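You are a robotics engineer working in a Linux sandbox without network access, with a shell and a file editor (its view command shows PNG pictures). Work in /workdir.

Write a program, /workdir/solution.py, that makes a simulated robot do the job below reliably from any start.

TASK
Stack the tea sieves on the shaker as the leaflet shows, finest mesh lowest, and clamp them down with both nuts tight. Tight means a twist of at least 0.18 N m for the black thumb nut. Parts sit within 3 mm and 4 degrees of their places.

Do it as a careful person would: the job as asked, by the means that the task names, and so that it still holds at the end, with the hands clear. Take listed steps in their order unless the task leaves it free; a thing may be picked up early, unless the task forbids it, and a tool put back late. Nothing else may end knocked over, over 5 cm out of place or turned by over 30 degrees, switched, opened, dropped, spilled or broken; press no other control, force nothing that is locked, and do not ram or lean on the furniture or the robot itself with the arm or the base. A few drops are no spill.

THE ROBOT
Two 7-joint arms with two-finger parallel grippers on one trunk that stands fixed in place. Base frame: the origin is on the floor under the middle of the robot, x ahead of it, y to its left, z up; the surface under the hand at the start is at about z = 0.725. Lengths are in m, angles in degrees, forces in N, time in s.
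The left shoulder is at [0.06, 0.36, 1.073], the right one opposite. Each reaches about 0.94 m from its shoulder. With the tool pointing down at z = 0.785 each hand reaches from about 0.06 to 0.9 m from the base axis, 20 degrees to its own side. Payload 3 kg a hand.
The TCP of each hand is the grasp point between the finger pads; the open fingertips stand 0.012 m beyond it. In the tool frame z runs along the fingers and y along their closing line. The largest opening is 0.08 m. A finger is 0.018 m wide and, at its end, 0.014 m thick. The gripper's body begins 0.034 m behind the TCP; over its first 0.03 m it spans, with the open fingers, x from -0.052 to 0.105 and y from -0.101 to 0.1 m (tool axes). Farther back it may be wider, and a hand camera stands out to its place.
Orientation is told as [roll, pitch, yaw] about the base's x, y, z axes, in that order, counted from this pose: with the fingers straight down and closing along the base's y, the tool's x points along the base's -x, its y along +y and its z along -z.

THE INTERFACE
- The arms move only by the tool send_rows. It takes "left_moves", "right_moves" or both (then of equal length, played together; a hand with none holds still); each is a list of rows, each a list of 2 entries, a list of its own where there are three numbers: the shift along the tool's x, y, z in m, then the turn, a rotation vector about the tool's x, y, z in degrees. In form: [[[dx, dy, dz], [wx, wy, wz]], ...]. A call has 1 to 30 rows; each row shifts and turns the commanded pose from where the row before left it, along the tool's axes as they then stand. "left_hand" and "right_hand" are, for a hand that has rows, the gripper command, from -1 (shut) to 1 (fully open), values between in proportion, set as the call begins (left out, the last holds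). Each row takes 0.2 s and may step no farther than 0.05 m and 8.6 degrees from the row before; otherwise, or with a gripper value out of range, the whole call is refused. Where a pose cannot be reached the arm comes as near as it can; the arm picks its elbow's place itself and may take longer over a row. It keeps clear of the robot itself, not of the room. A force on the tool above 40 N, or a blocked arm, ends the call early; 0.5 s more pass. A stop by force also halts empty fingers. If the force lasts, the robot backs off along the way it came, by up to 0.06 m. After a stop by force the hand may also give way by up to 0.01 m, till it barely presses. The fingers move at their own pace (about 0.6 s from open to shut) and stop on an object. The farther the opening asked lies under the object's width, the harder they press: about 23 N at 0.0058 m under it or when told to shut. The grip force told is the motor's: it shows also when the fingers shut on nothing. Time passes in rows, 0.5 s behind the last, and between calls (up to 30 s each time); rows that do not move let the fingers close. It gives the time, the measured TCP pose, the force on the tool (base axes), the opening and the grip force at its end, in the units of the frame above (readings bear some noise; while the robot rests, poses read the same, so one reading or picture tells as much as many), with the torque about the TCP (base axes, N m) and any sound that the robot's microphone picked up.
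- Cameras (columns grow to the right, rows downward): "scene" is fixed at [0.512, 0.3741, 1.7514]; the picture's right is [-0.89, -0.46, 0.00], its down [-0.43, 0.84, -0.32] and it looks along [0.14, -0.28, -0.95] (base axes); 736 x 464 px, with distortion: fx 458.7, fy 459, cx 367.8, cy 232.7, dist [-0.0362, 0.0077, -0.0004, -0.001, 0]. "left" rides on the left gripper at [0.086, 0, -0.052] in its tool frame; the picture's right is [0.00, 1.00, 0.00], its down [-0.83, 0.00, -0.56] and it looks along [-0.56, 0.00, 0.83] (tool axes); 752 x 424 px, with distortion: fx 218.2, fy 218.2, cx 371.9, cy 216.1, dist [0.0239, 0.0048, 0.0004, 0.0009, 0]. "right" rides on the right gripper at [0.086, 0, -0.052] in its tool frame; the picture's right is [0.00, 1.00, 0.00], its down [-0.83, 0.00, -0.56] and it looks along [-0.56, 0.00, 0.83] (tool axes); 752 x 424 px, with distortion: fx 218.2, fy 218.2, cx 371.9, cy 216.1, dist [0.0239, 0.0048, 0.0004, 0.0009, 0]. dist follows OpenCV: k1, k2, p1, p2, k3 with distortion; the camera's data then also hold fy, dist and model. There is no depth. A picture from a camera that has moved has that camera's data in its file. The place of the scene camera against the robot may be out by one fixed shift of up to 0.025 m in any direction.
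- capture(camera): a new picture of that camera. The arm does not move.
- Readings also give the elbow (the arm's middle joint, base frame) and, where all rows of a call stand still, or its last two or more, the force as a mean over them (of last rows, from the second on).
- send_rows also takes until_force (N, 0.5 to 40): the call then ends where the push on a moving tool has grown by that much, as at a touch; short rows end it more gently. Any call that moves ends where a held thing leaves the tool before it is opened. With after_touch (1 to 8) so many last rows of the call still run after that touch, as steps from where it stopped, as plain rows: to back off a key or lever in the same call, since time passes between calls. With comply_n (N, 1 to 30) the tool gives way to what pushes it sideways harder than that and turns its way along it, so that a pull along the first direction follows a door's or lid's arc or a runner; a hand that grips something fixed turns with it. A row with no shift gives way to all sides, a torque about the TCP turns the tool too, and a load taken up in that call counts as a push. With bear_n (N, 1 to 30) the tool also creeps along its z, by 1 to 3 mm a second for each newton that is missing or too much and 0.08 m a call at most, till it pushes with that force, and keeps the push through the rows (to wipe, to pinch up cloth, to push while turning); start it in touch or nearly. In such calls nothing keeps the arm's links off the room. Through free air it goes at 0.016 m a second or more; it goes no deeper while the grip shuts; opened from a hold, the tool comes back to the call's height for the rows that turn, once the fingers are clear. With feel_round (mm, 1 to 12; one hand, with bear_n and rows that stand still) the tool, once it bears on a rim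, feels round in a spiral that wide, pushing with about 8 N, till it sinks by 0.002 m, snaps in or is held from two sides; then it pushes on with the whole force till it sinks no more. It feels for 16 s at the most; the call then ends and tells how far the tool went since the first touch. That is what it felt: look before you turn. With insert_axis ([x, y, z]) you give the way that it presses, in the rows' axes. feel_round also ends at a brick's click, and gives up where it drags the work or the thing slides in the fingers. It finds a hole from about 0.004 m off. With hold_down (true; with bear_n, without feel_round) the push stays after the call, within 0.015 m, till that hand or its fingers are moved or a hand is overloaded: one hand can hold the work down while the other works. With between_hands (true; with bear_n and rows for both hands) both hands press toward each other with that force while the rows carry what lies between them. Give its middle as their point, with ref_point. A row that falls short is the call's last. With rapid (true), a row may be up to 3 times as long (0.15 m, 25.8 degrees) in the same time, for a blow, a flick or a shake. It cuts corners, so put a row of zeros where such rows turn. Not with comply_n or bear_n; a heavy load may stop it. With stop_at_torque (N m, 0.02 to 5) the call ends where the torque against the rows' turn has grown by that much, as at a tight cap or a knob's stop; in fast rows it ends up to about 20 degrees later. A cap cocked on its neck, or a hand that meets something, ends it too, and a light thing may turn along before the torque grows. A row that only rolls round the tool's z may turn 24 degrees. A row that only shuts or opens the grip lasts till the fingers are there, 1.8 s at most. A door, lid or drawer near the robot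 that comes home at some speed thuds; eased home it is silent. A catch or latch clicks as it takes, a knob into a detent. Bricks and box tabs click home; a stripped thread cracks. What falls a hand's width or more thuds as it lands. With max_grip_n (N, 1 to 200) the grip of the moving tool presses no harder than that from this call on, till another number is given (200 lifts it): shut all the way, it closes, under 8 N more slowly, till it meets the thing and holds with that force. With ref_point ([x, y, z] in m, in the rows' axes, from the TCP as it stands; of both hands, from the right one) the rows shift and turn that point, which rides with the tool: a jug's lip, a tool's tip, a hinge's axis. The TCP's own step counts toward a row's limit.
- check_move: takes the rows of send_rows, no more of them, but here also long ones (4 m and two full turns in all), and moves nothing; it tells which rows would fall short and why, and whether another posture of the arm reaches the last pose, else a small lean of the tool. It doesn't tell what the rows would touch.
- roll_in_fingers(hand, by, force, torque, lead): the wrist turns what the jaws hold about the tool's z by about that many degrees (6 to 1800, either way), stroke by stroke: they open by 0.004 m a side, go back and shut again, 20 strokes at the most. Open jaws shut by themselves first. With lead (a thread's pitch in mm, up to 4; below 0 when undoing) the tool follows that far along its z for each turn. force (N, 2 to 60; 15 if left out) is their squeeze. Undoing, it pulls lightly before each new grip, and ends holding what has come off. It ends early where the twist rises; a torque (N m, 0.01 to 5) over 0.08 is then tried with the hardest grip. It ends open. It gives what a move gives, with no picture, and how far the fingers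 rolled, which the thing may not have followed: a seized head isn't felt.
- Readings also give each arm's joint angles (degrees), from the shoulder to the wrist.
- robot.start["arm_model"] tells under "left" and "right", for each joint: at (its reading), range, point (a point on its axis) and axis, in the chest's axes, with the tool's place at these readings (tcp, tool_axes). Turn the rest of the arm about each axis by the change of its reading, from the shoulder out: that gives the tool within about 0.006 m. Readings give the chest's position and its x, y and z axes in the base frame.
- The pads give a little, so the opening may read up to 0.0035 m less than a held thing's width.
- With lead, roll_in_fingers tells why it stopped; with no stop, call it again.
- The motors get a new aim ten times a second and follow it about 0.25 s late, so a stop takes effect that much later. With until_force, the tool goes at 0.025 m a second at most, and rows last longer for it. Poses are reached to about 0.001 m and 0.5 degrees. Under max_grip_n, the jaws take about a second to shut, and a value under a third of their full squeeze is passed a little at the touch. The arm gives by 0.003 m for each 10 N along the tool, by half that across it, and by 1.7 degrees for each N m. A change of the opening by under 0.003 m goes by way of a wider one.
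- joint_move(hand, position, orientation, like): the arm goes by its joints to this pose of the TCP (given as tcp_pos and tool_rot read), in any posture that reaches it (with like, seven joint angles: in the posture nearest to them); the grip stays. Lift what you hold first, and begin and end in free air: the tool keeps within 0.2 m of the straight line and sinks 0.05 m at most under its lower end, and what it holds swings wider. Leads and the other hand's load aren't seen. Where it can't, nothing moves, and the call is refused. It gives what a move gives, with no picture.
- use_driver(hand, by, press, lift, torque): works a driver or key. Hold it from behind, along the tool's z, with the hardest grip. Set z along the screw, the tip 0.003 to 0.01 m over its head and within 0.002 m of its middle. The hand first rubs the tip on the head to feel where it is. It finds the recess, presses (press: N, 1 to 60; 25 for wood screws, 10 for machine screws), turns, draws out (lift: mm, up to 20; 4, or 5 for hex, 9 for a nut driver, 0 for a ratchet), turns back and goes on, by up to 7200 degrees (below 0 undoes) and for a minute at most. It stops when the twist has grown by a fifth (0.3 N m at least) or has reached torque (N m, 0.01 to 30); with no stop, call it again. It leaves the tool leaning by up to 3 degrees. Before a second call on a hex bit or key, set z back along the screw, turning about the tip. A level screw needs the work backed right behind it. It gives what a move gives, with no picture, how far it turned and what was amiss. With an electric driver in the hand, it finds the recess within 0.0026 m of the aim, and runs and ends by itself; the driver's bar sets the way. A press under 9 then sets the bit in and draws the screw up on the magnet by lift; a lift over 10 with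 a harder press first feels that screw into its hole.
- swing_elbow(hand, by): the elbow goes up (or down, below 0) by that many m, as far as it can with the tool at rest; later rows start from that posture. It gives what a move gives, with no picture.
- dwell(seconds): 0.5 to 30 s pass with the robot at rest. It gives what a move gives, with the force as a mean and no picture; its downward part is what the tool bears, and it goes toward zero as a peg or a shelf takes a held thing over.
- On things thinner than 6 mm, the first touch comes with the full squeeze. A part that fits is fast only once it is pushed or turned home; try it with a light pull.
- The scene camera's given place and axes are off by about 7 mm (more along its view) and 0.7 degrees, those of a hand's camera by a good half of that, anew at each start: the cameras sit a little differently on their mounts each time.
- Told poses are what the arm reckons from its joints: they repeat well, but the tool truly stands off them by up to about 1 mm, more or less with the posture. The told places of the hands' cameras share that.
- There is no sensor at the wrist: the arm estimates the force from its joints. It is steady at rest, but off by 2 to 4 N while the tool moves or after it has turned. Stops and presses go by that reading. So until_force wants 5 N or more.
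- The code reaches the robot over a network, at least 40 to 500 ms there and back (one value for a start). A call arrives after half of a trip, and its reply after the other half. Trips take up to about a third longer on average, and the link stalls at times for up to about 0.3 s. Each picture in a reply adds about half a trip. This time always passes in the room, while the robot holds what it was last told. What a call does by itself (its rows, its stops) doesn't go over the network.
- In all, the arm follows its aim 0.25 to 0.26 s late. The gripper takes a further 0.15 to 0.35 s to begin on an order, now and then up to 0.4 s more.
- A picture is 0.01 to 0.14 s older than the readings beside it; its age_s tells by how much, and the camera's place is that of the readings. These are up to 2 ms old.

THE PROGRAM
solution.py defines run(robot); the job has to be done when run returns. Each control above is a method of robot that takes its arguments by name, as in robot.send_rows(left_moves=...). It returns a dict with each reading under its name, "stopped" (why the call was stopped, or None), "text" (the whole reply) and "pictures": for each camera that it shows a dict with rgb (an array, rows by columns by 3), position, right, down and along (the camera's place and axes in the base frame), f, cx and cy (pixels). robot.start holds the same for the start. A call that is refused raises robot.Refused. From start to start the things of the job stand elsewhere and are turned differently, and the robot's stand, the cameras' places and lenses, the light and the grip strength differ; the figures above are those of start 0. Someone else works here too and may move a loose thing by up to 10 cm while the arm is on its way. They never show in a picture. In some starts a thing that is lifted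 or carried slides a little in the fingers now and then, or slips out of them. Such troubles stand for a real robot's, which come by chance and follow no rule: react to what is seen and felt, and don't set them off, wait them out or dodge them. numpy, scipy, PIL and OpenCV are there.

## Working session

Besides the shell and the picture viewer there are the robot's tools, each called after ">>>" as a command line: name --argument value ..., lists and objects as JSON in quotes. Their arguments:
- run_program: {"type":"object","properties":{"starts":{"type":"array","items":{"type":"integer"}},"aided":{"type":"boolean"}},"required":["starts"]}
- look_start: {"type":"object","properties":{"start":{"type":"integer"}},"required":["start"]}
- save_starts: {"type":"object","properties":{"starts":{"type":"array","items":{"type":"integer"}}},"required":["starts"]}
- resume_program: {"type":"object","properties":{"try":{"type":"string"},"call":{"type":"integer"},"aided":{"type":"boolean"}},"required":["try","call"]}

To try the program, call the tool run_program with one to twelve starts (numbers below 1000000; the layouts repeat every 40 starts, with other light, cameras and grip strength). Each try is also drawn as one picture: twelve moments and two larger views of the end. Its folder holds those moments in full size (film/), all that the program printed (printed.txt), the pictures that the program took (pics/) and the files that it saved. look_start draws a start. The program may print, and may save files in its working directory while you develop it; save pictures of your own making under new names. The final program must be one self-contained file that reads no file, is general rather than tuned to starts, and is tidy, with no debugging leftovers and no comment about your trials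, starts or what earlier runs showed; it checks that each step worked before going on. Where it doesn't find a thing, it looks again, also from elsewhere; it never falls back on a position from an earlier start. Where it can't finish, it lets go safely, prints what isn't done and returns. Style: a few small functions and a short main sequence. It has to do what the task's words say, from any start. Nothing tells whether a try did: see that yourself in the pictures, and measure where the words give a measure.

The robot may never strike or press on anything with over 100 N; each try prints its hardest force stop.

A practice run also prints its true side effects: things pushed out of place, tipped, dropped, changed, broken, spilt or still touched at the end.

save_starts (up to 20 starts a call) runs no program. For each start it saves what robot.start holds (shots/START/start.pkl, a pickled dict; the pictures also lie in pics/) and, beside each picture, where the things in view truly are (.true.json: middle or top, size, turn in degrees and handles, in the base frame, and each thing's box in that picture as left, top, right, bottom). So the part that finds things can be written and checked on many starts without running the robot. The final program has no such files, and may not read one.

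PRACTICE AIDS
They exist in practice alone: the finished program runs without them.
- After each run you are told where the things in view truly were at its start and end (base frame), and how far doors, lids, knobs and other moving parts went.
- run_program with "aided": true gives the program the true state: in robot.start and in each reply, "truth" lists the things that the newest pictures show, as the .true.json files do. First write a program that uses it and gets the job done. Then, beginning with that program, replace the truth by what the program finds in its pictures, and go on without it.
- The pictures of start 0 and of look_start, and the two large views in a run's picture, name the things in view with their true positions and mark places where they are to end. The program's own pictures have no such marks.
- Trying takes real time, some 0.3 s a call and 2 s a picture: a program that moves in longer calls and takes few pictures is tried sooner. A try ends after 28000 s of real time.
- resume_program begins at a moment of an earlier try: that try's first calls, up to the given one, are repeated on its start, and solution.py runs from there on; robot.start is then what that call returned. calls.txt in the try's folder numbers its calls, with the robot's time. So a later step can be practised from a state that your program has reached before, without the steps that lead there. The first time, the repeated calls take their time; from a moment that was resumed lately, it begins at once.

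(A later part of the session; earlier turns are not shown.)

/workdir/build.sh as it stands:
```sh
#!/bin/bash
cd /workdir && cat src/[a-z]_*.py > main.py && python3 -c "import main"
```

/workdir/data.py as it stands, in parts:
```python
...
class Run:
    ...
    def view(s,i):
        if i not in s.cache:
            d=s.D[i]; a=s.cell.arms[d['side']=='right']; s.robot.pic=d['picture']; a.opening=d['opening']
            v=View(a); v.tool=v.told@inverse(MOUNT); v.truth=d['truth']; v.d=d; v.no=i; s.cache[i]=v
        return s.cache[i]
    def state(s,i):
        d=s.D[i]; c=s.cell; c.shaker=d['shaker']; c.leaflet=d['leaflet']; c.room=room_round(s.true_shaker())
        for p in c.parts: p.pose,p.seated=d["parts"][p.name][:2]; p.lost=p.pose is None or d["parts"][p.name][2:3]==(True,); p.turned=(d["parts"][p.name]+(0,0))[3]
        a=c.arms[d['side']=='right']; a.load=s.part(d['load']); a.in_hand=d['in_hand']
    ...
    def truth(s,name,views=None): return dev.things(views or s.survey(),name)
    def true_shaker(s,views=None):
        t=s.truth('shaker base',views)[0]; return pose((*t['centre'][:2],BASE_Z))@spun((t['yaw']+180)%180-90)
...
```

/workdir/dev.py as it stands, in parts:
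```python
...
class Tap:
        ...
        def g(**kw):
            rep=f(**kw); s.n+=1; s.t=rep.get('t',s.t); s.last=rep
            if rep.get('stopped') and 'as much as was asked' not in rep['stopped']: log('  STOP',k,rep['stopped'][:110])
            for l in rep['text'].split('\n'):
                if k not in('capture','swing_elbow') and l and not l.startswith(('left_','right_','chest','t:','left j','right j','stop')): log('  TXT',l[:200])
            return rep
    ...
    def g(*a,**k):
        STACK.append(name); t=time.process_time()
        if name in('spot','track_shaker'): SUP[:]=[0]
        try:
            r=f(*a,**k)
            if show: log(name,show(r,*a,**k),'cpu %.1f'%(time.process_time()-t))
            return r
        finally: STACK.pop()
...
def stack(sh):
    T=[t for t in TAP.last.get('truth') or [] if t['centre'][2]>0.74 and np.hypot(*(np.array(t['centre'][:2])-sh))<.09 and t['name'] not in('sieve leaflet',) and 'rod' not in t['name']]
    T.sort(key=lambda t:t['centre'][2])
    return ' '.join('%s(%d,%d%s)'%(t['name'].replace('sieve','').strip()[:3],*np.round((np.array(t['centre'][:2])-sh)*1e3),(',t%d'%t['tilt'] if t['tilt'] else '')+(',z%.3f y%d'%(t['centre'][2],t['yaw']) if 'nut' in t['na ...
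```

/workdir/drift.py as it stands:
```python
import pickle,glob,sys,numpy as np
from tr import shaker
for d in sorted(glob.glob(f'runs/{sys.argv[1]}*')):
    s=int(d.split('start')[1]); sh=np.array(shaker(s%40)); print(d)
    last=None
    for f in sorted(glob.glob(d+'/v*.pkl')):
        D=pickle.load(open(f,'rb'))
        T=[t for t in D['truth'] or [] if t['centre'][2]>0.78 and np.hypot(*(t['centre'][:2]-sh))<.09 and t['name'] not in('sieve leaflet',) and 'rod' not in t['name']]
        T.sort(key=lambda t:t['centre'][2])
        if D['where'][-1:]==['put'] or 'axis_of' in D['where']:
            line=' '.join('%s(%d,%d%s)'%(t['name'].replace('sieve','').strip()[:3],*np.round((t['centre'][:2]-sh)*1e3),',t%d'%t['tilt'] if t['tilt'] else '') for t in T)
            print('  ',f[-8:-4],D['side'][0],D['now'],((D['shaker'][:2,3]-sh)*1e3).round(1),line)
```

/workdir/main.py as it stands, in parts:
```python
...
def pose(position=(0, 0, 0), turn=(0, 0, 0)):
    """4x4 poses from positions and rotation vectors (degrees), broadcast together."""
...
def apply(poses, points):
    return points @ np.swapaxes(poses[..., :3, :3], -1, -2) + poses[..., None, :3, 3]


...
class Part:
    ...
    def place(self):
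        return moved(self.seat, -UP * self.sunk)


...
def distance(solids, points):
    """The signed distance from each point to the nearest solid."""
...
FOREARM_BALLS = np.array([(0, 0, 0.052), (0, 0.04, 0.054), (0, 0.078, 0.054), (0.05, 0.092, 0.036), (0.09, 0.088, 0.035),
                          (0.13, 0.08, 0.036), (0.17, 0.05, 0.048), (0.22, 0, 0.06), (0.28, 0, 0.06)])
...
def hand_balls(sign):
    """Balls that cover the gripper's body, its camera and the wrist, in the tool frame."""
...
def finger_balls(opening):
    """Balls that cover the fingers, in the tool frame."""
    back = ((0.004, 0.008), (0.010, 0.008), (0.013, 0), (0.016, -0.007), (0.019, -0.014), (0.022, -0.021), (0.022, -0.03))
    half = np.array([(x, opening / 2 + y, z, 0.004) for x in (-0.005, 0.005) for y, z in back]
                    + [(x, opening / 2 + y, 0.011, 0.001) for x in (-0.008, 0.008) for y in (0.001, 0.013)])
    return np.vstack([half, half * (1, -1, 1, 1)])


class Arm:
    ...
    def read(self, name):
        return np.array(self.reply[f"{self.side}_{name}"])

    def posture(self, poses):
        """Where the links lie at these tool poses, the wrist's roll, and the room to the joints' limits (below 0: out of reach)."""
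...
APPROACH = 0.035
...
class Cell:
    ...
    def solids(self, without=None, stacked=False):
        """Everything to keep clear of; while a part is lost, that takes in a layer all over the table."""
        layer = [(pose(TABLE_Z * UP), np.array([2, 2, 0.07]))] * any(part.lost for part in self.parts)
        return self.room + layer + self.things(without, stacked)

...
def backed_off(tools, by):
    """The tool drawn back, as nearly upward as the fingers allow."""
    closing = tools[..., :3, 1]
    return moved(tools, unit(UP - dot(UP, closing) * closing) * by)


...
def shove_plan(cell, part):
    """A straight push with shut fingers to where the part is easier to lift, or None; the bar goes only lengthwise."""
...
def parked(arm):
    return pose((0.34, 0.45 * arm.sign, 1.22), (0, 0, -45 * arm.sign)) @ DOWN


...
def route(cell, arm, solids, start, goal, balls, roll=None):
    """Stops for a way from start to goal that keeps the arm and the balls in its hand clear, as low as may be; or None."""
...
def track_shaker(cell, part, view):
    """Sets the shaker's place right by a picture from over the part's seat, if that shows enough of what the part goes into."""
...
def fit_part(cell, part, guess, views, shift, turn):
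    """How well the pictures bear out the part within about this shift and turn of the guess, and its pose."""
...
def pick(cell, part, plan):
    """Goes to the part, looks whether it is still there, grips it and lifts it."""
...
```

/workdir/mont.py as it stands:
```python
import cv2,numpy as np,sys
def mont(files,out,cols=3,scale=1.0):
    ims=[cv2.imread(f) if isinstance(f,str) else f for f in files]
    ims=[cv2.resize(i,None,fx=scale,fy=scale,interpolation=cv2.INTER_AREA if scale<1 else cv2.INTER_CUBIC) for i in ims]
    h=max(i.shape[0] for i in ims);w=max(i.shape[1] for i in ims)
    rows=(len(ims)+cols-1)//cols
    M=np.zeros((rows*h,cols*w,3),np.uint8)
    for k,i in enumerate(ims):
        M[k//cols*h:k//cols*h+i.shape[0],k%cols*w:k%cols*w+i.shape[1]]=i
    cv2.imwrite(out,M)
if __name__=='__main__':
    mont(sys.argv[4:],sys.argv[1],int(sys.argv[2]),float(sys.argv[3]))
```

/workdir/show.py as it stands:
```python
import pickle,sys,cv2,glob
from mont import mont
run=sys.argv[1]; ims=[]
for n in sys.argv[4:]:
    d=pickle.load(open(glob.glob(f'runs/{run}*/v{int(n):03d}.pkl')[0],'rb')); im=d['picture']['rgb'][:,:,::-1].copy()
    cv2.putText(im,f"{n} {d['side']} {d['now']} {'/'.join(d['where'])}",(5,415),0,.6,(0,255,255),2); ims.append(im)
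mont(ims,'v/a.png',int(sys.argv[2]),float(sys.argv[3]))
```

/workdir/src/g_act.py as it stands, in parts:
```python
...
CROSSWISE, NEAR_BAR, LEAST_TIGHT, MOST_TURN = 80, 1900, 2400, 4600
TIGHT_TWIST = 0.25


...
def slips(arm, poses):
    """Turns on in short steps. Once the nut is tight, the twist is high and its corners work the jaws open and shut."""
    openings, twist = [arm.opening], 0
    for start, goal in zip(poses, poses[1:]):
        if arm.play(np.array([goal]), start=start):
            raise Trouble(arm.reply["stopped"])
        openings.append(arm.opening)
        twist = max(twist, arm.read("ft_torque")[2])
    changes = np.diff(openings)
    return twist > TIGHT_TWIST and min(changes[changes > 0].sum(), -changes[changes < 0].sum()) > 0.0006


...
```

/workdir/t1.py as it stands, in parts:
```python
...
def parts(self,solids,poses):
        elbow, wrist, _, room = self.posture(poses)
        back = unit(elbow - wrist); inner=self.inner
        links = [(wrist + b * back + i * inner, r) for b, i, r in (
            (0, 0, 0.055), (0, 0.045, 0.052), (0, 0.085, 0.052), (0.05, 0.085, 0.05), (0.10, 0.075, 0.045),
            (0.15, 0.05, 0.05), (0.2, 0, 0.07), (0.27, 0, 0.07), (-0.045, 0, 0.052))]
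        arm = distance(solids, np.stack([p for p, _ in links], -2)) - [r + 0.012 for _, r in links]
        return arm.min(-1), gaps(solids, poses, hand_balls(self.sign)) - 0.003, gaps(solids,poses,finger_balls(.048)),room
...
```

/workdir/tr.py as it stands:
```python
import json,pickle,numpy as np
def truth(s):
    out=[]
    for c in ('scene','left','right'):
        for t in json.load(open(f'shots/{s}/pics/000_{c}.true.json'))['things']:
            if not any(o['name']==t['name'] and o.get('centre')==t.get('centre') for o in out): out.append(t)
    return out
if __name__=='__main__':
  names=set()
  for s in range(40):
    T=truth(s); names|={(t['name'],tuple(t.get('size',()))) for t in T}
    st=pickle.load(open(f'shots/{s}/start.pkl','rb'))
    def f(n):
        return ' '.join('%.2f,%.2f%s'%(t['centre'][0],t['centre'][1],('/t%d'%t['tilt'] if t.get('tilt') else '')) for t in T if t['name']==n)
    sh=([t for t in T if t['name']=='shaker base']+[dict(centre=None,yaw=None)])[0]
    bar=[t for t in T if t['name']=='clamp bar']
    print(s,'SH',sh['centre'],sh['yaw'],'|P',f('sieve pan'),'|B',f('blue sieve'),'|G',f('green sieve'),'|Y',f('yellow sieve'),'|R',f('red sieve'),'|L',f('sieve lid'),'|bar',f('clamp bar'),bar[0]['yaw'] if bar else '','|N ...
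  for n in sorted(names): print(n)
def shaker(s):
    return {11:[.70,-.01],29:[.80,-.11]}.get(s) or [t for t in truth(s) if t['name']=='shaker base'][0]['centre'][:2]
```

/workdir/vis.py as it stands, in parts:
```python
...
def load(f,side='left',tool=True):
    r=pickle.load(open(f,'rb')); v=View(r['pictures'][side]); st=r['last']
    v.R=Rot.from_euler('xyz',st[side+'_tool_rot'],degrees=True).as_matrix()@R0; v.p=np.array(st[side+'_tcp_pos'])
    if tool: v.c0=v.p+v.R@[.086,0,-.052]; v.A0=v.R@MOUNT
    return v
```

```bash
cd /workdir; f(){ grep -v "elbow\|TXT" runs/030_start$1/log.txt | sed 's/ cpu.*//' ; }; f 92 | sed -n '/== seat lid/,/== run_down left/p' | cut -c1-240; f 86 | grep "STOP.*40\|!!" | tail -1 | cut -c150-; sed -n '500,508p' runs/030_start86/calls.txt | cut -c1-400; f 86 | sed -n '/== tighten right/,$p' | head -42 | cut -c1-170
```

```text
[224 t318 r486] == seat lid
[232 t334 r504] spot lid v45 ['pick'] 0.81 err [-1.3  0.9  0.2] tilt 0.1/0 moved [-0.5 -0.  -0.1]
[238 t341 r516] spot lid v46 ['pick', 'check_load'] 0.62 err [-0.7  0.1 -1. ] tilt 0.3/0 moved [-0.6 -1.3  0.1]
[238 t341 r516] pick lid l c0.1 t0/0 goal [ 0.5   -0.06   0.918] opening 0.0396
[243 t347 r527] spot lid v47 ['put', 'check_load'] 0.61 err [-0.6  0.  -0.6] tilt 0.1/0 moved [ 0.3  0.2 -0.2]
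[243 t347 r527] track_shaker 0.68 [ 0.4991 -0.0591] 0.11
[246 t352 r536] lower True off [-0.2337  0.3558 -0.4235] F [ 1.3 -0.8  2. ]
[250 t355 r543] spot lid v48 ['put'] 0.74 err [-0.7  0.6 -0.3] tilt 0.2/0 moved [ 0.4  0.4 -0.3]
[250 t355 r544] track_shaker 0.66 [ 0.4991 -0.0589] 0.11
[250 t355 r544] == seat clamp bar
[257 t370 r560] spot clamp bar v49 ['pick'] 0.17 None moved None
[257 t370 r560] !! it is not where it was | right off [ 0.9  0.1 -0.2] rot [ 0.3 -0.5  0.1] F [-0.4 -2.7  3.4] op 0.0376 room 0.083 None [ 21.6  37.3  31.3 121.4 -39.6  31.1  83.1]
[272 t394 r592] find_parts 
      clamp bar [0.486 0.073 0.731] err [-1.1  1.4 -0.8] tilt 0.7/0
      left nut [ 0.326 -0.099  0.732] err [-0.9  1.8  0.2] tilt 1.3/0
      right nut [0.534 0.149 0.733] err [-1.6  1.1  0.5] tilt 0.2/0
[272 t394 r593] relay_plan clamp bar None
[272 t394 r593] shove_plan clamp bar r c8.0 t30/30 goal [0.406 0.073 0.731]
[285 t432 r648] spot clamp bar v53 ['shove'] 0.74 err [-2.   1.1 -0.8] tilt 0.6/0 moved [ 0.2 -0.6 -0. ]
[289 t436 r655] spot clamp bar v54 ['pick'] 0.79 err [-1.3  1.1 -1. ] tilt 0.7/0 moved [ 0.6  0.  -0.2]
[295 t443 r670] spot clamp bar v55 ['pick', 'check_load'] 0.73 err [-0.1  0.4 -1.3] tilt 0.4/0 moved [0.1 0.5 0.3]
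[295 t443 r670] pick clamp bar l c1.7 t1/0 goal [ 0.499 -0.059  0.947] opening 0.0275
[299 t450 r682] spot clamp bar v56 ['put', 'check_load'] 0.61 err [-1.4  0.2 -0.8] tilt 0.2/0 moved [-2.  -0.1  0.2]
[299 t450 r682] track_shaker 0.67 [ 0.4982 -0.0582] 0.31
[303 t456 r698] lower True off [ 0.1002  0.0822 -0.8388] F [ 0.6 -2.8  1.3]
[307 t459 r706] spot clamp bar v57 ['put'] 0.59 err [-1.2  1.1 -0.7] tilt 0.3/0 moved [0.5 0.2 0.2]
[307 t459 r706] track_shaker 0.61 [ 0.4985 -0.0586] 0.53
[307 t459 r706] == run_down left nut
ed pose is now the measured one | left off [-0.1 -0.1  0.5] rot [ 0.2  0.1 19.8] F [ 0.5 -2.3  0.3] op 0.0309 room 0.147 stopped in row 14 (left hand): the force on the tool passed  [  9.7  14.4  15.3 115.2  -5.1  51.2 -92.5]
500 841.7 s send_rows
501 842.6 s send_rows
502 843.5 s send_rows
503 845.4 s send_rows
504 848.9 s send_rows
505 850.4 s send_rows
506 851.5 s send_rows
507 857.1 s send_rows
508 858.4 s dwell
[379 t643 r1121] == tighten right nut
[379 t643 r1121] stroke_plan right nut left lean 0 sweep 280
[386 t657 r1134] spot right nut v58 ['turn_nut', 'axis_of'] 0.66 err [-1.6  0.4 -0.2] tilt 1.1/0 moved [-2.5 -0.6  0.5]
[386 t657 r1134] axis_of off [-1.1551 -0.2626] z 0.9579 turned 1900
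[389 t663 r1144] felt [-0.1 -0.3] -> [599.5 -35.7] F [ 0.4 -1.8  0.2] Tz 0.07
[394 t670 r1155] felt [ 0.1 -0.1] -> [599.6 -35.7] F [-0.8  4.2  0.9] Tz -0.03
[395 t674 r1176] felt [-0.1 -0.2] -> [599.5 -35.9] F [-0.5 -1.8  2.3] Tz -0.03
[400 t683 r1192] felt [ 0.1 -0. ] -> [599.5 -36. ] F [-1.   4.4 -0.2] Tz 0.02
[401 t686 r1209] felt [ 0.  -0.1] -> [599.6 -36. ] F [4.1 0.  0. ] Tz 0.27
[410 t695 r1256] slips False [302, 302, 302, 302, 302, 302, 302, 309, 309, 304] Tz [-3, -5, 0, 2, 27, 50, 62, 56, 49, 60, 54, 67, 54, 20]
[414 t703 r1274] felt [ 0. -0.] -> [599.6 -36. ] F [-2.   4.2  0.5] Tz -0.14
[415 t706 r1289] felt [ 0. -0.] -> [599.6 -36.1] F [ 3.2 -2.3 -0.1] Tz 0.08
[424 t715 r1330] slips True [304, 299, 307, 309, 307, 299, 299, 309, 309, 307] Tz [-2, 6, 5, -14, 8, 68, 73, 44, 38, 15, 89, 58, 37, 30]
[426 t717 r1337] == tighten left nut
[426 t717 r1337] stroke_plan left nut left lean 0 sweep 280
[434 t733 r1355] spot left nut v60 ['turn_nut', 'axis_of'] 0.64 err [-1.2  0.1 -0.1] tilt 1.2/0 moved [-2.2 -0.7  0.6]
[434 t733 r1355] axis_of off [-0.976  -0.3826] z 0.9580 turned 1900
[438 t740 r1367] felt [-0.1 -0.4] -> [599.7 116.1] F [ 0.2 -2.1 -1.4] Tz -0.08
[442 t746 r1383] felt [ 0.3 -0.1] -> [600. 116.] F [1.4 2.  0.6] Tz 0.04
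[443 t750 r1408] felt [0. 0.] -> [600.1 116. ] F [ 4.8 -4.8  1.1] Tz 0.62
[448 t760 r1428] felt [-0.  0.] -> [600.1 116. ] F [-3.6  3.3  2.3] Tz -0.08
[449 t764 r1446] felt [ 0. -0.] -> [600.1 116. ] F [ 2.7 -3.3  0.6] Tz -0.12
[458 t773 r1491] slips True [302, 302, 309, 312, 307, 302, 304, 312, 312, 304] Tz [-11, -17, -5, -8, -12, 56, 47, 38, 20, 18, 76, 43, 33, 6]
[460 t776 r1497] == tighten right nut
[460 t776 r1497] stroke_plan right nut left lean 0 sweep 280
[467 t790 r1514] spot right nut v62 ['turn_nut', 'axis_of'] 0.66 err [-1.2  0.6 -0.1] tilt 1.5/0 moved [-3.9 -0.1 -0.2]
[467 t790 r1514] axis_of off [-1.978  -0.1939] z 0.9560 turned 2740
[470 t795 r1525] felt [-0.3 -0.7] -> [598.5 -36. ] F [-1.4 -4.  -1. ] Tz 0.33
[474 t801 r1537] felt [-0.5  0.3] -> [598.  -35.7] F [-3.8  3.9 -0.5] Tz 0.06
[475 t804 r1553] felt [-0.   0.1] -> [597.9 -35.6] F [-1.7 -2.2  0.7] Tz 0.31
[484 t813 r1595] slips True [304, 299, 307, 309, 307, 299, 299, 307, 309, 307] Tz [-6, 6, -9, 6, 31, 68, 78, 40, 34, 7, 83, 52, 45, 15]
[486 t815 r1600] == tighten left nut
[486 t815 r1600] stroke_plan left nut left lean 0 sweep 280
[494 t831 r1617] spot left nut v64 ['turn_nut', 'axis_of'] 0.64 err [-1.3  0.4  0. ] tilt 1.1/0 moved [-1.2 -0.6  0.9]
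[494 t831 r1617] axis_of off [-0.5095 -0.2499] z 0.9571 turned 2460
[498 t838 r1625] felt [-0.1 -0.5] -> [600.2 116.2] F [ 3.8 -2.   1.6] Tz 0.10
[503 t845 r1640] felt [ 0.6 -0.2] -> [600.8 116. ] F [-0.1  2.2  0.3] Tz -0.16
[504 t849 r1655]   STOP send_rows stopped in row 14 (left hand): the force on the tool passed its limit at 40 N (the readings are from after the
[504 t849 r1655] !! stopped in row 14 (left hand): the force on the tool passed its limit at 40 N (the readings are from after the stop); the commanded pose is now the me
[506 t852 r1660] stroke_plan left nut left lean 0 sweep 280
[512 t863 r1671] spot left nut v66 ['turn_nut', 'axis_of'] 0.64 err [-1.2  0.5  0.2] tilt 1.0/0 moved [-1.1 -0.4  1.1]
[512 t863 r1671] axis_of off [-0.4553 -0.2162] z 0.9573 turned 2460
```

```bash
cd /workdir; python3 - <<'E'
import pickle,numpy as np
from main import *
np.set_printoptions(precision=3,suppress=True,linewidth=200)
for i in range(48,58):
    D=pickle.load(open(f'runs/030_start92/v{i:03d}.pkl','rb')); sh=np.array([.5,-.06])
    T=[t for t in D['truth'] if t['centre'][2]>0.78 and np.hypot(*(t['centre'][:2]-sh))<.09 and 'rod' not in t['name']]
    print(i,D['call'],D['side'],D['where'],D['tool'][:3,3],D['tool'][:3,2],' '.join('%s(%d,%d)'%(t['name'].replace('sieve','').strip()[:3],*np.round((t['centre'][:2]-sh)*1e3)) for t in T))
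E
sed -n '272,288p' runs/030_start92/calls.txt | tr '\n' ';'; grep -A12 "shove_plan clamp bar r" runs/030_start92/log.txt | cut -c1-200; python3 show.py 030_start92 2 0.8 49 52 53 54
```

```text
48 250 left ['put'] [ 0.498 -0.058  0.977] [-0.006 -0.001 -1.   ] pan(0,0) blu(0,0) gre(0,0) yel(0,0) red(0,1) lid(0,1) sha(0,0)
49 257 right ['pick'] [0.38  0.101 0.78 ] [ 0.019 -0.004 -1.   ] pan(0,0) blu(0,0) gre(0,0) yel(0,0) red(0,1) lid(0,1) sha(0,0)
50 265 left ['search', 'views_of'] [0.343 0.063 0.982] [ 0.003 -0.002 -1.   ] pan(0,0) blu(0,0) gre(0,0) yel(0,0) red(0,1) lid(0,1) sha(0,0)
51 269 left ['search', 'views_of'] [0.368 0.164 0.98 ] [-0.005 -0.003 -1.   ] pan(0,0) blu(0,0) gre(0,0) yel(0,0) red(0,1) lid(0,1) sha(0,0)
52 272 left ['search', 'views_of'] [0.468 0.138 0.98 ] [ 0.004  0.    -1.   ] pan(0,0) blu(0,0) gre(0,0) yel(0,0) red(0,1) lid(0,1) sha(0,0)
53 285 left ['shove', 'views_of'] [0.418 0.062 0.813] [ 0.001 -0.001 -1.   ] pan(-2,0) blu(-2,0) gre(-3,0) yel(-4,0) red(-4,0) lid(-4,0) sha(-1,0)
54 289 left ['pick'] [0.381 0.071 0.781] [ 0.005  0.002 -1.   ] pan(-2,0) blu(-2,0) gre(-3,0) yel(-4,0) red(-4,0) lid(-4,0) sha(-1,0)
55 295 left ['pick', 'check_load'] [0.382 0.071 0.78 ] [ 0.009  0.012 -1.   ] pan(-2,0) blu(-2,0) gre(-3,0) yel(-4,0) red(-4,0) lid(-4,0) sha(-1,0)
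56 299 left ['put', 'check_load'] [ 0.498 -0.034  1.014] [ 0.009 -0.005 -1.   ] pan(-2,0) blu(-2,0) gre(-3,0) yel(-4,0) red(-4,0) lid(-4,0) cla(-1,1) sha(-1,0)
57 307 left ['put'] [ 0.499 -0.032  0.995] [ 0.005  0.004 -1.   ] pan(-2,0) blu(-2,0) gre(-3,0) yel(-3,0) red(-4,0) lid(-4,0) cla(0,1) sha(-1,0)
272 394.5 s capture;273 402.8 s send_rows;274 404.1 s swing_elbow;275 408.6 s send_rows;276 410.3 s send_rows;277 412.6 s send_rows;278 416.9 s send_rows;279 418.0 s send_rows;280 420.0 s send_rows;281 425.0 s send_rows;282 426.2 s swing_elbow;283 430.3 s send_rows;284 431.5 s dwell;285 431.6 s capture;286 432.9 s swing_elbow;287 434.8 s send_rows;288 435.9 s dwell;[272 t394 r593] shove_plan clamp bar r c8.0 t30/30 goal [0.406 0.073 0.731] cpu 0.1
[274 t404 r601]   elbow right [-0.016 -0.15  -0.023] -> [-0.016 -0.088 -0.008] [ 0.34 -0.45  1.22]
[282 t426 r641]   elbow left [-0.016  0.077 -0.006] -> [-0.009  0.033 -0.001] [0.34 0.45 1.22]
[285 t432 r648] spot clamp bar v53 ['shove'] 0.74 err [-2.   1.1 -0.8] tilt 0.6/0 moved [ 0.2 -0.6 -0. ] cpu 0.1
[286 t433 r650]   elbow left [ 0.033  0.042 -0.004] -> [ 0.033  0.042 -0.004] [0.42 0.06 0.81]
[289 t436 r655] spot clamp bar v54 ['pick'] 0.79 err [-1.3  1.1 -1. ] tilt 0.7/0 moved [ 0.6  0.  -0.2] cpu 0.1
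[295 t443 r670] spot clamp bar v55 ['pick', 'check_load'] 0.73 err [-0.1  0.4 -1.3] tilt 0.4/0 moved [0.1 0.5 0.3] cpu 0.1
[295 t443 r670] pick clamp bar l c1.7 t1/0 goal [ 0.499 -0.059  0.947] opening 0.0275 cpu 0.2
[299 t450 r682] spot clamp bar v56 ['put', 'check_load'] 0.61 err [-1.4  0.2 -0.8] tilt 0.2/0 moved [-2.  -0.1  0.2] cpu 0.3
[299 t450 r682] track_shaker 0.67 [ 0.4982 -0.0582] 0.31 cpu 0.1
[303 t456 r698] lower True off [ 0.1002  0.0822 -0.8388] F [ 0.6 -2.8  1.3] cpu 0.0
[307 t459 r706] spot clamp bar v57 ['put'] 0.59 err [-1.2  1.1 -0.7] tilt 0.3/0 moved [0.5 0.2 0.2] cpu 0.2
[307 t459 r706] track_shaker 0.61 [ 0.4985 -0.0586] 0.53 cpu 0.1
```

View /workdir/runs/030_start92/film.png

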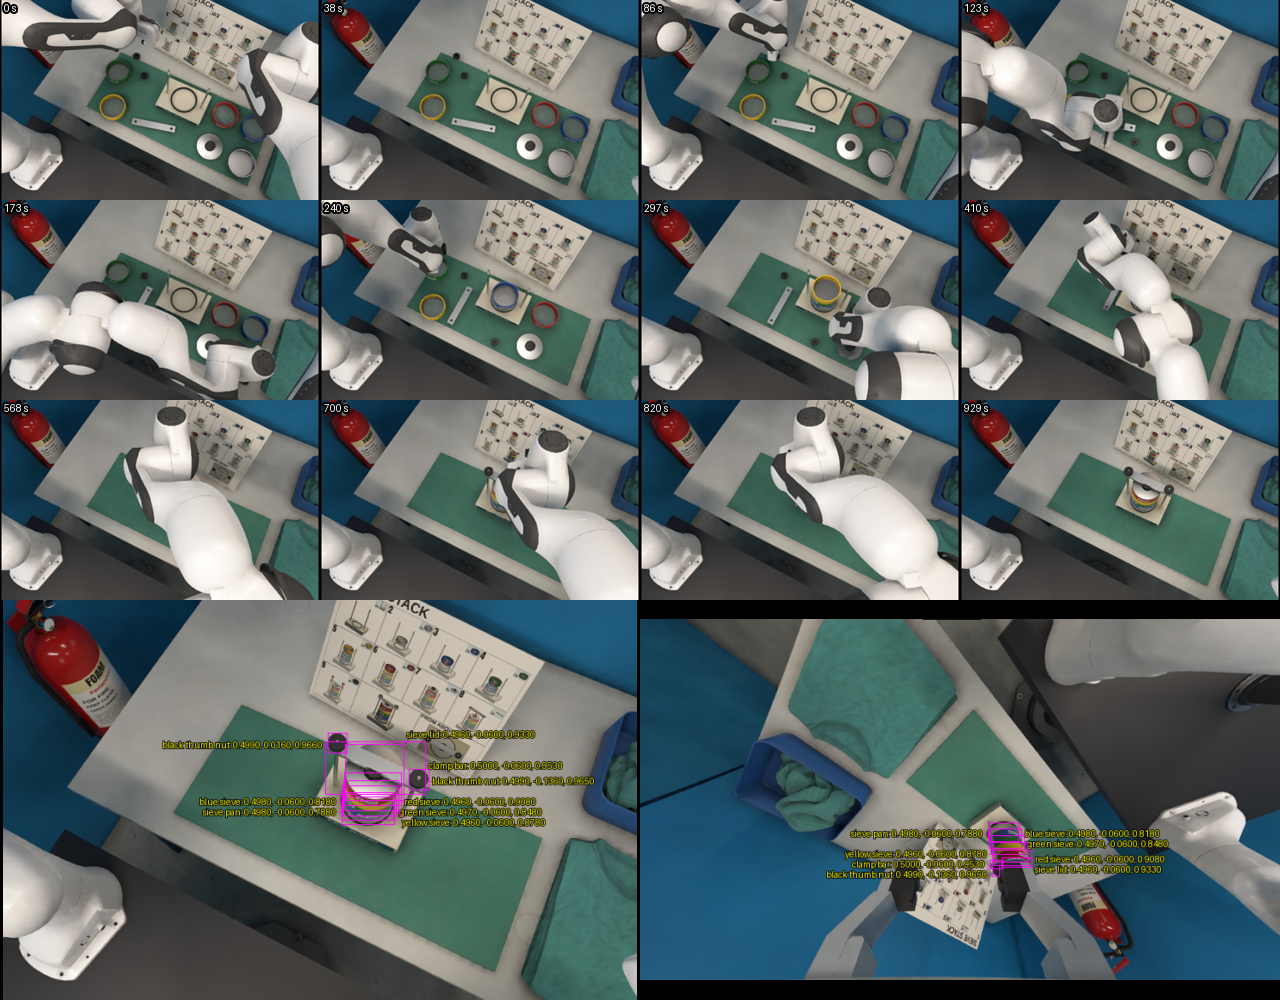

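```bash
cd /workdir; for s in 90 101; do python3 drift.py 030_start$s | cut -c1-170 | sed -n '1p;/lid(/p' | awk 'NR<3||NR%2==0'; done; f(){ grep -v "elbow\|TXT" runs/$1/log.txt | sed 's/ cpu.*//' ; }; for r in 030_start81 030_start89 030_start95 030_start101 025_start76 025_start77 025_start60; do echo $r; f $r | grep -B2 -A2 "slipped out" | grep -v track | cut -c1-150; done
```

```text
runs/030_start90
   v040 r lid [1.7 0.6] pan(0,0) blu(0,0) gre(0,0) sha(0,0) yel(1,0) red(1,-1) lid(1,0)
   v048 l left nut [-0.5  1.4] pan(0,0) blu(0,0) gre(0,0) sha(0,0) yel(1,0) red(1,-1) lid(1,0) cla(1,0) bla(0,76)
   v050 r left nut [-0.8  1.2] pan(0,0) blu(0,0) gre(0,0) sha(0,0) yel(1,0) red(1,-1) lid(1,0) cla(1,0) bla(0,76)
   v055 r right nut [1. 1.] pan(0,0) blu(0,0) gre(1,0) sha(0,0) yel(1,0) red(2,-1) lid(2,0) cla(1,0) bla(0,76) bla(0,-76)
   v057 r right nut [1. 1.] pan(0,0) blu(0,0) gre(1,0) sha(0,0) yel(1,0) red(2,-1) lid(2,-1) cla(1,0) bla(0,-76) bla(0,76)
   v059 r left nut [1. 1.] pan(0,0) blu(0,0) gre(1,0) sha(0,0) yel(1,0) red(2,-1) lid(2,-1) cla(1,-1,t1) bla(0,-76) bla(0,76)
   v061 r right nut [1. 1.] pan(0,0) blu(0,0) gre(1,0) sha(0,0) yel(1,-1) red(2,-1) lid(2,-1) cla(1,-1) bla(0,-76) bla(0,76)
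   v063 r left nut [1. 1.] pan(0,0) blu(0,-1) gre(1,-1) sha(0,0) yel(1,-1) red(2,-1) lid(2,-1) cla(1,-1) bla(0,-76) bla(0,76)
runs/030_start101
   v050 r lid [ 0.7 -0.4] pan(1,0) blu(1,0) gre(1,0) sha(0,0) yel(1,0) red(1,0) lid(1,-1)
   v058 l left nut [-0.5 -0.8] pan(1,0) blu(1,0) gre(1,0) sha(0,0) yel(1,0) red(1,0) lid(1,-1) cla(0,0) bla(0,76)
   v060 r left nut [ 0.2 -0.4] pan(1,0) blu(1,0) gre(1,0) sha(0,0) yel(1,0) red(1,0) lid(1,-1) cla(0,0) bla(0,76)
   v065 r right nut [ 0.2 -0.4] pan(1,0) blu(1,0) gre(1,0) sha(0,0) yel(1,0) red(1,0) lid(1,-1) cla(0,0) bla(0,76) bla(0,-76)
   v067 r right nut [ 0.2 -0.4] pan(1,0) blu(1,0) gre(1,0) sha(0,0) yel(1,0) red(1,0) lid(1,-1) cla(0,0) bla(0,76) bla(0,-76)
   v069 r left nut [ 0.2 -0.4] pan(1,0) blu(1,0) gre(1,0) sha(0,0) yel(1,-1) red(1,0) lid(1,-1) cla(0,0,t1) bla(0,-76) bla(0,76)
   v071 r right nut [ 0.2 -0.4] pan(1,0) blu(1,0) gre(2,0) sha(0,0) yel(1,-1) red(1,0) lid(2,-2) cla(1,0) bla(-1,-76) bla(1,76)
   v073 r left nut [ 0.2 -0.4] pan(1,0) blu(1,0) gre(2,0) sha(0,0) yel(2,-1) red(1,-1) lid(2,-2) cla(1,-1) bla(-1,-76) bla(1,76)
030_start81
[266 t366 r620] pick left nut l c0.0 t2/0 goal [0.599 0.016 0.964] opening 0.0310
[267 t369 r625]   STOP send_rows stopped in row 13 (left hand): the held thing left the tool; the commanded pose is now the measured one
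[267 t369 r625] !! it slipped out of the fingers | left off [-1.2 -1.7 -0.4] rot [ 0.2 -0.3 -0.1] F [-2.   0.7 -2. ] op 0.0000 room 0.140 stopped in r
[278 t386 r647] find_parts 
      left nut [0.591 0.116 0.732] err [-1.3 -0.9 -0.3] tilt 1.9/0
030_start89
[165 t266 r424] spot lid v33 ['pick'] 0.76 err [0.1 1.3 0.1] tilt 0.2/0 moved [ 0.2  0.6 -0.1]
[169 t273 r434]   STOP send_rows stopped in row 3 (left hand): the held thing left the tool; the commanded pose is now the measured one
[169 t273 r434] !! it slipped out of the fingers | left off [0.1 0.1 0.1] rot [-0.1 -0.1  0.1] F [0.6 1.2 0.1] op 0.0000 room 0.072 stopped in row 3 (
[182 t298 r464] find_parts 
      lid [ 0.626 -0.084  0.732] err [0.6 1.  0. ] tilt 0.3/0
030_start95
[210 t371 r535] pick clamp bar r c1.7 t1/0 goal [ 0.749 -0.109  0.947] opening 0.0275
[211 t374 r538]   STOP send_rows stopped in row 7 (right hand): the held thing left the tool; the commanded pose is now the measured one
[211 t374 r538] !! it slipped out of the fingers | right off [ -0.6  -3.  -30.7] rot [ 0.2 -0.5 -5.5] F [-1.2  1.1  2.3] op 0.0000 room 0.198 stopped 
[222 t393 r562] find_parts 
      clamp bar [ 0.59  -0.126  0.732] err [-1.2  0.9 -0.5] tilt 0.4/0
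030_start101
[208 t336 r498] pick lid r c0.0 t1/0 goal [ 0.651 -0.01   0.918] opening 0.0390
[210 t340 r504]   STOP send_rows stopped in row 7 (right hand): the held thing left the tool; the commanded pose is now the measured one
[210 t340 r504] !! it slipped out of the fingers | right off [ -1.5 -22.8 -37.2] rot [ 0.  -0.3  0.1] F [-1.2  0.5 -0.8] op 0.0000 room 0.195 stopped 
[222 t360 r527] find_parts 
      lid [ 0.489 -0.1    0.731] err [ 0.4  0.2 -0.3] tilt 0.2/0
--
[234 t379 r554] pick lid r c0.0 t0/0 goal [ 0.651 -0.01   0.918] opening 0.0395
[236 t384 r559]   STOP send_rows stopped in row 6 (right hand): the held thing left the tool; the commanded pose is now the measured one
[236 t384 r559] !! it slipped out of the fingers | right off [-1.1 -0.3  0.7] rot [0.  0.2 0.4] F [-0.6  1.7 -0.9] op 0.0000 room 0.193 stopped in row
[247 t401 r580] find_parts 
      lid [ 0.486 -0.063  0.731] err [-0.2  0.2 -0.2] tilt 0.3/0
025_start76
025_start77
025_start60
```

```bash
cd /workdir; python3 - <<'E'
import pickle,glob,re,numpy as np
from main import *
np.set_printoptions(precision=3,suppress=True,linewidth=200)
for r in sorted(glob.glob('runs/02[0-5]_*')+glob.glob('runs/030*')):
    try: L=open(r+'/log.txt').read().split('\n')
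    except: continue
    calls=[int(l[1:].split()[0]) for l in L if 'left the tool' in l and 'STOP' in l]
    if not calls: continue
    Ds=[pickle.load(open(f,'rb')) for f in sorted(glob.glob(r+'/v*.pkl'))]
    for c in calls:
        nxt=[d for d in Ds if d.get('call',0)>c]; prev=[d for d in Ds if d.get('call',0)<=c]
        if not nxt or not prev: continue
        d=nxt[0]; n=d['now']; P=d['parts'][n][0]
        name={'pan':'sieve pan','lid':'sieve lid','left nut':'black thumb nut','right nut':'black thumb nut'}.get(n,n)
        T=[t for x in nxt[:3] for t in x['truth'] or [] if t['name']==name]
        t=min(T,key=lambda t:np.linalg.norm(t['centre'][:2]-P[:2,3])) if T else None
        print(r[5:],c,n,'let go at',P[:3,3],'landed',t and (t['centre'],t['tilt']))
E
```

```text
025_start60 219 left nut let go at [0.715 0.062 0.933] landed ([0.632, 0.107, 0.741], 0)
025_start76 201 lid let go at [ 0.674 -0.136  0.767] landed ([0.673, -0.136, 0.747], 0)
025_start76 249 clamp bar let go at [0.636 0.166 0.967] landed ([0.695, 0.181, 0.738], 180)
025_start77 177 lid let go at [ 0.645 -0.066  0.89 ] landed ([0.662, -0.149, 0.747], 0)
030_start101 210 lid let go at [ 0.48  -0.033  0.914] landed ([0.489, -0.1, 0.747], 0)
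030_start101 236 lid let go at [ 0.48  -0.011  0.952] landed ([0.486, -0.063, 0.747], 0)
030_start81 267 left nut let go at [0.598 0.014 0.999] landed ([0.592, 0.117, 0.741], 0)
030_start89 169 lid let go at [ 0.625 -0.084  0.767] landed ([0.625, -0.085, 0.747], 0)
030_start95 211 clamp bar let go at [ 0.578 -0.112  0.968] landed ([0.591, -0.127, 0.738], 0)
030_start98 545 left nut let go at [0.699 0.116 0.958] landed ([0.705, 0.118, 0.966], 0)
```

```bash
cd /workdir; python3 - <<'E'
def sub(f,a,b):
    s=open(f).read(); assert s.count(a)==1,(f,a,s.count(a)); open(f,'w').write(s.replace(a,b))
sub('src/g_act.py','''    """Turns on in short steps. Once the nut is tight, the twist is high and its corners work the jaws open and shut."""
    openings, twist = [arm.opening], 0
''','''    """Turns on in short steps. Once the nut withstands the full grip, its corners pass under the pads and work the jaws."""
    openings = [arm.opening]
''')
sub('src/g_act.py','''        twist = max(twist, arm.read("ft_torque")[2])
''','')
sub('src/g_act.py','twist > TIGHT_TWIST and ','')
sub('src/g_act.py','TIGHT_TWIST = 0.25\n','')
E
./build.sh
cat > t12.py <<'E'
from data import *
import sys
np.set_printoptions(precision=1,suppress=True,linewidth=200)
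E={}
for name in sys.argv[1:]:
    R=Run(name); c=R.cell; S=R.true_shaker(); lid,bar=c.parts[5:7]
    for i,d in enumerate(R.D):
        w=d['where'][-1]
        if not (d['now']=='clamp bar' and w=='put' and d['where'][0]=='put' or w=='axis_of'): continue
        R.state(i); v=R.view(i); v.arm.camera_fix=d['fix']; R.cache={k:x for k,x in R.cache.items() if k<10}
        T=R.truth('lid',[v]); B=R.truth('shaker base',[v])
        if not T or not B: continue
        true=(np.array(T[0]['centre'])-B[0]['centre'])[:2]*1e3
        bar.pose=c.shaker@bar.seat; track_shaker(c,bar,v)
        sup,at=fit_part(c,lid,c.shaker@lid.seat,[v],.002,.3)
        if sup>.36: E.setdefault(w,[]).append(np.r_[(at-c.shaker@lid.seat)[:2,3]*1e3-true,sup*100])
        if w=='put': print(name,i,true,(at-c.shaker@lid.seat)[:3,3]*1e3,'%.2f'%sup)
for w,e in sorted(E.items()): e=np.array(e); print(w,len(e),'mean',e.mean(0),'rms',np.sqrt((e**2).mean(0)),'max',abs(e).max(0))
E
python3 t12.py $(cd runs; ls -d 030*)
```

```text
030_start101 54 [ 1. -1.] [ 1.3 -0.9  0.4] 0.71
030_start81 48 [2. 0.] [ 1.7 -0.3 -0.4] 0.66
030_start86 44 [0. 0.] [ 0.  -0.3 -0.2] 0.69
030_start88 44 [0. 1.] [0.2 0.4 0.4] 0.67
030_start89 48 [0. 0.] [-0.7 -0.1 -0.3] 0.56
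030_start90 44 [1. 0.] [ 0.8  0.8 -0.6] 0.65
030_start91 44 [0. 0.] [-0.3 -0.1  0. ] 0.74
030_start92 57 [-3.  0.] [-3.1  0.4 -0. ] 0.66
030_start95 49 [-1.  0.] [-0.7 -0.3  0.4] 0.66
030_start97 48 [1. 0.] [ 0.9  0.4 -0.3] 0.70
030_start98 40 [0. 0.] [0.  0.7 0.1] 0.67
030_start99 45 [-1. -1.] [-0.6 -0.9 -0.9] 0.64
axis_of 166 mean [ 0.  -0.1 64. ] rms [ 0.9  1.3 64.1] max [ 3.1  3.4 73.3]
put 12 mean [-0.   0.1 66.8] rms [ 0.3  0.4 66.9] max [ 0.7  0.8 73.7]
```

```bash
cd /workdir; cat > t13.py <<'E'
from data import *
np.set_printoptions(precision=3,suppress=True,linewidth=200)
R=Run('030_start92'); c=R.cell; R.state(53); bar=c.parts[6]
T=R.truth('clamp bar',[R.view(50),R.view(51)])[0]; print(T['centre'],T['yaw'])
bar.pose=pose((.486,.073,.731),(0,0,T['yaw'])); print(bar.pose[:3,0])
pl=shove_plan(c,bar); a=pl.arm; print(a.side,pl.cost,pl.pick[:3],pl.place[:3,3])
S=c.solids(bar)
for P in [backed_off(pl.pick,APPROACH),pl.pick,(pl.pick+pl.place)/2,pl.place]:
    po=a.posture(P); links=po.wrist+FOREARM_BALLS[:,:2]@np.stack([-po.fore,po.inward],-2)
    hb=hand_balls(a.sign); g=distance(S,apply(P,hb[:,:3]))-hb[:,3]
    print('fore',(distance(S,links)-FOREARM_BALLS[:,2]).min().round(4),'hand',g.min().round(4),hb[g.argmin()],apply(P,hb[:,:3])[g.argmin()],'room',po.room.round(3))
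print(route(c,a,c.solids(),parked(a),backed_off(pl.pick,APPROACH),finger_balls(0)))
E
python3 t13.py
```

```text
[0.487, 0.072, 0.738] 0.0
[1. 0. 0.]Traceback (most recent call last):
  File "/workdir/t13.py", line 6, in <module>
    pl=shove_plan(c,bar); a=pl.arm; print(a.side,pl.cost,pl.pick[:3],pl.place[:3,3])
                            ^^^^^^
AttributeError: 'NoneType' object has no attribute 'arm'
```

```bash
cd /workdir; sed -i 's/^bar.pose=pose.*/bar.pose=moved(bar.pose,bar.pose[:3,0]*(1,1,0)*.08*np.sign(bar.pose[0,0])); c.room=room_round(c.shaker); print(bar.pose[:3])/' t13.py; python3 t13.py
```

```text
[0.487, 0.072, 0.738] 0.0
[[ 1.    -0.009 -0.001  0.486]
 [ 0.009  1.    -0.012  0.073]
 [ 0.002  0.012  1.     0.731]]
right 8.040986943149841 [[ 0.008 -1.     0.005  0.602]
 [-0.866 -0.009 -0.5    0.075]
 [ 0.5    0.    -0.866  0.748]] [0.512 0.074 0.748]
fore 0.0585 hand 0.0368 [-0.011 -0.093 -0.043  0.009] [0.695 0.106 0.815] room 0.022
fore 0.0561 hand 0.0167 [-0.011 -0.093 -0.043  0.009] [0.695 0.106 0.78 ] room 0.017
fore 0.0424 hand 0.0107 [-0.043  0.    -0.044  0.009] [0.556 0.133 0.765] room 0.047
fore 0.0449 hand -0.0107 [ 0.091  0.    -0.065  0.024] [0.512 0.027 0.85 ] room 0.076
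[array([[ 0.008, -1.   ,  0.005,  0.602],
       [-0.866, -0.009, -0.5  ,  0.075],
       [ 0.5  ,  0.   , -0.866,  0.943],
       [ 0.   ,  0.   ,  0.   ,  1.   ]]), array([[ 0.008, -1.   ,  0.005,  0.602],
       [-0.866, -0.009, -0.5  ,  0.075],
       [ 0.5  ,  0.   , -0.866,  0.783],
       [ 0.   ,  0.   ,  0.   ,  1.   ]])]
```

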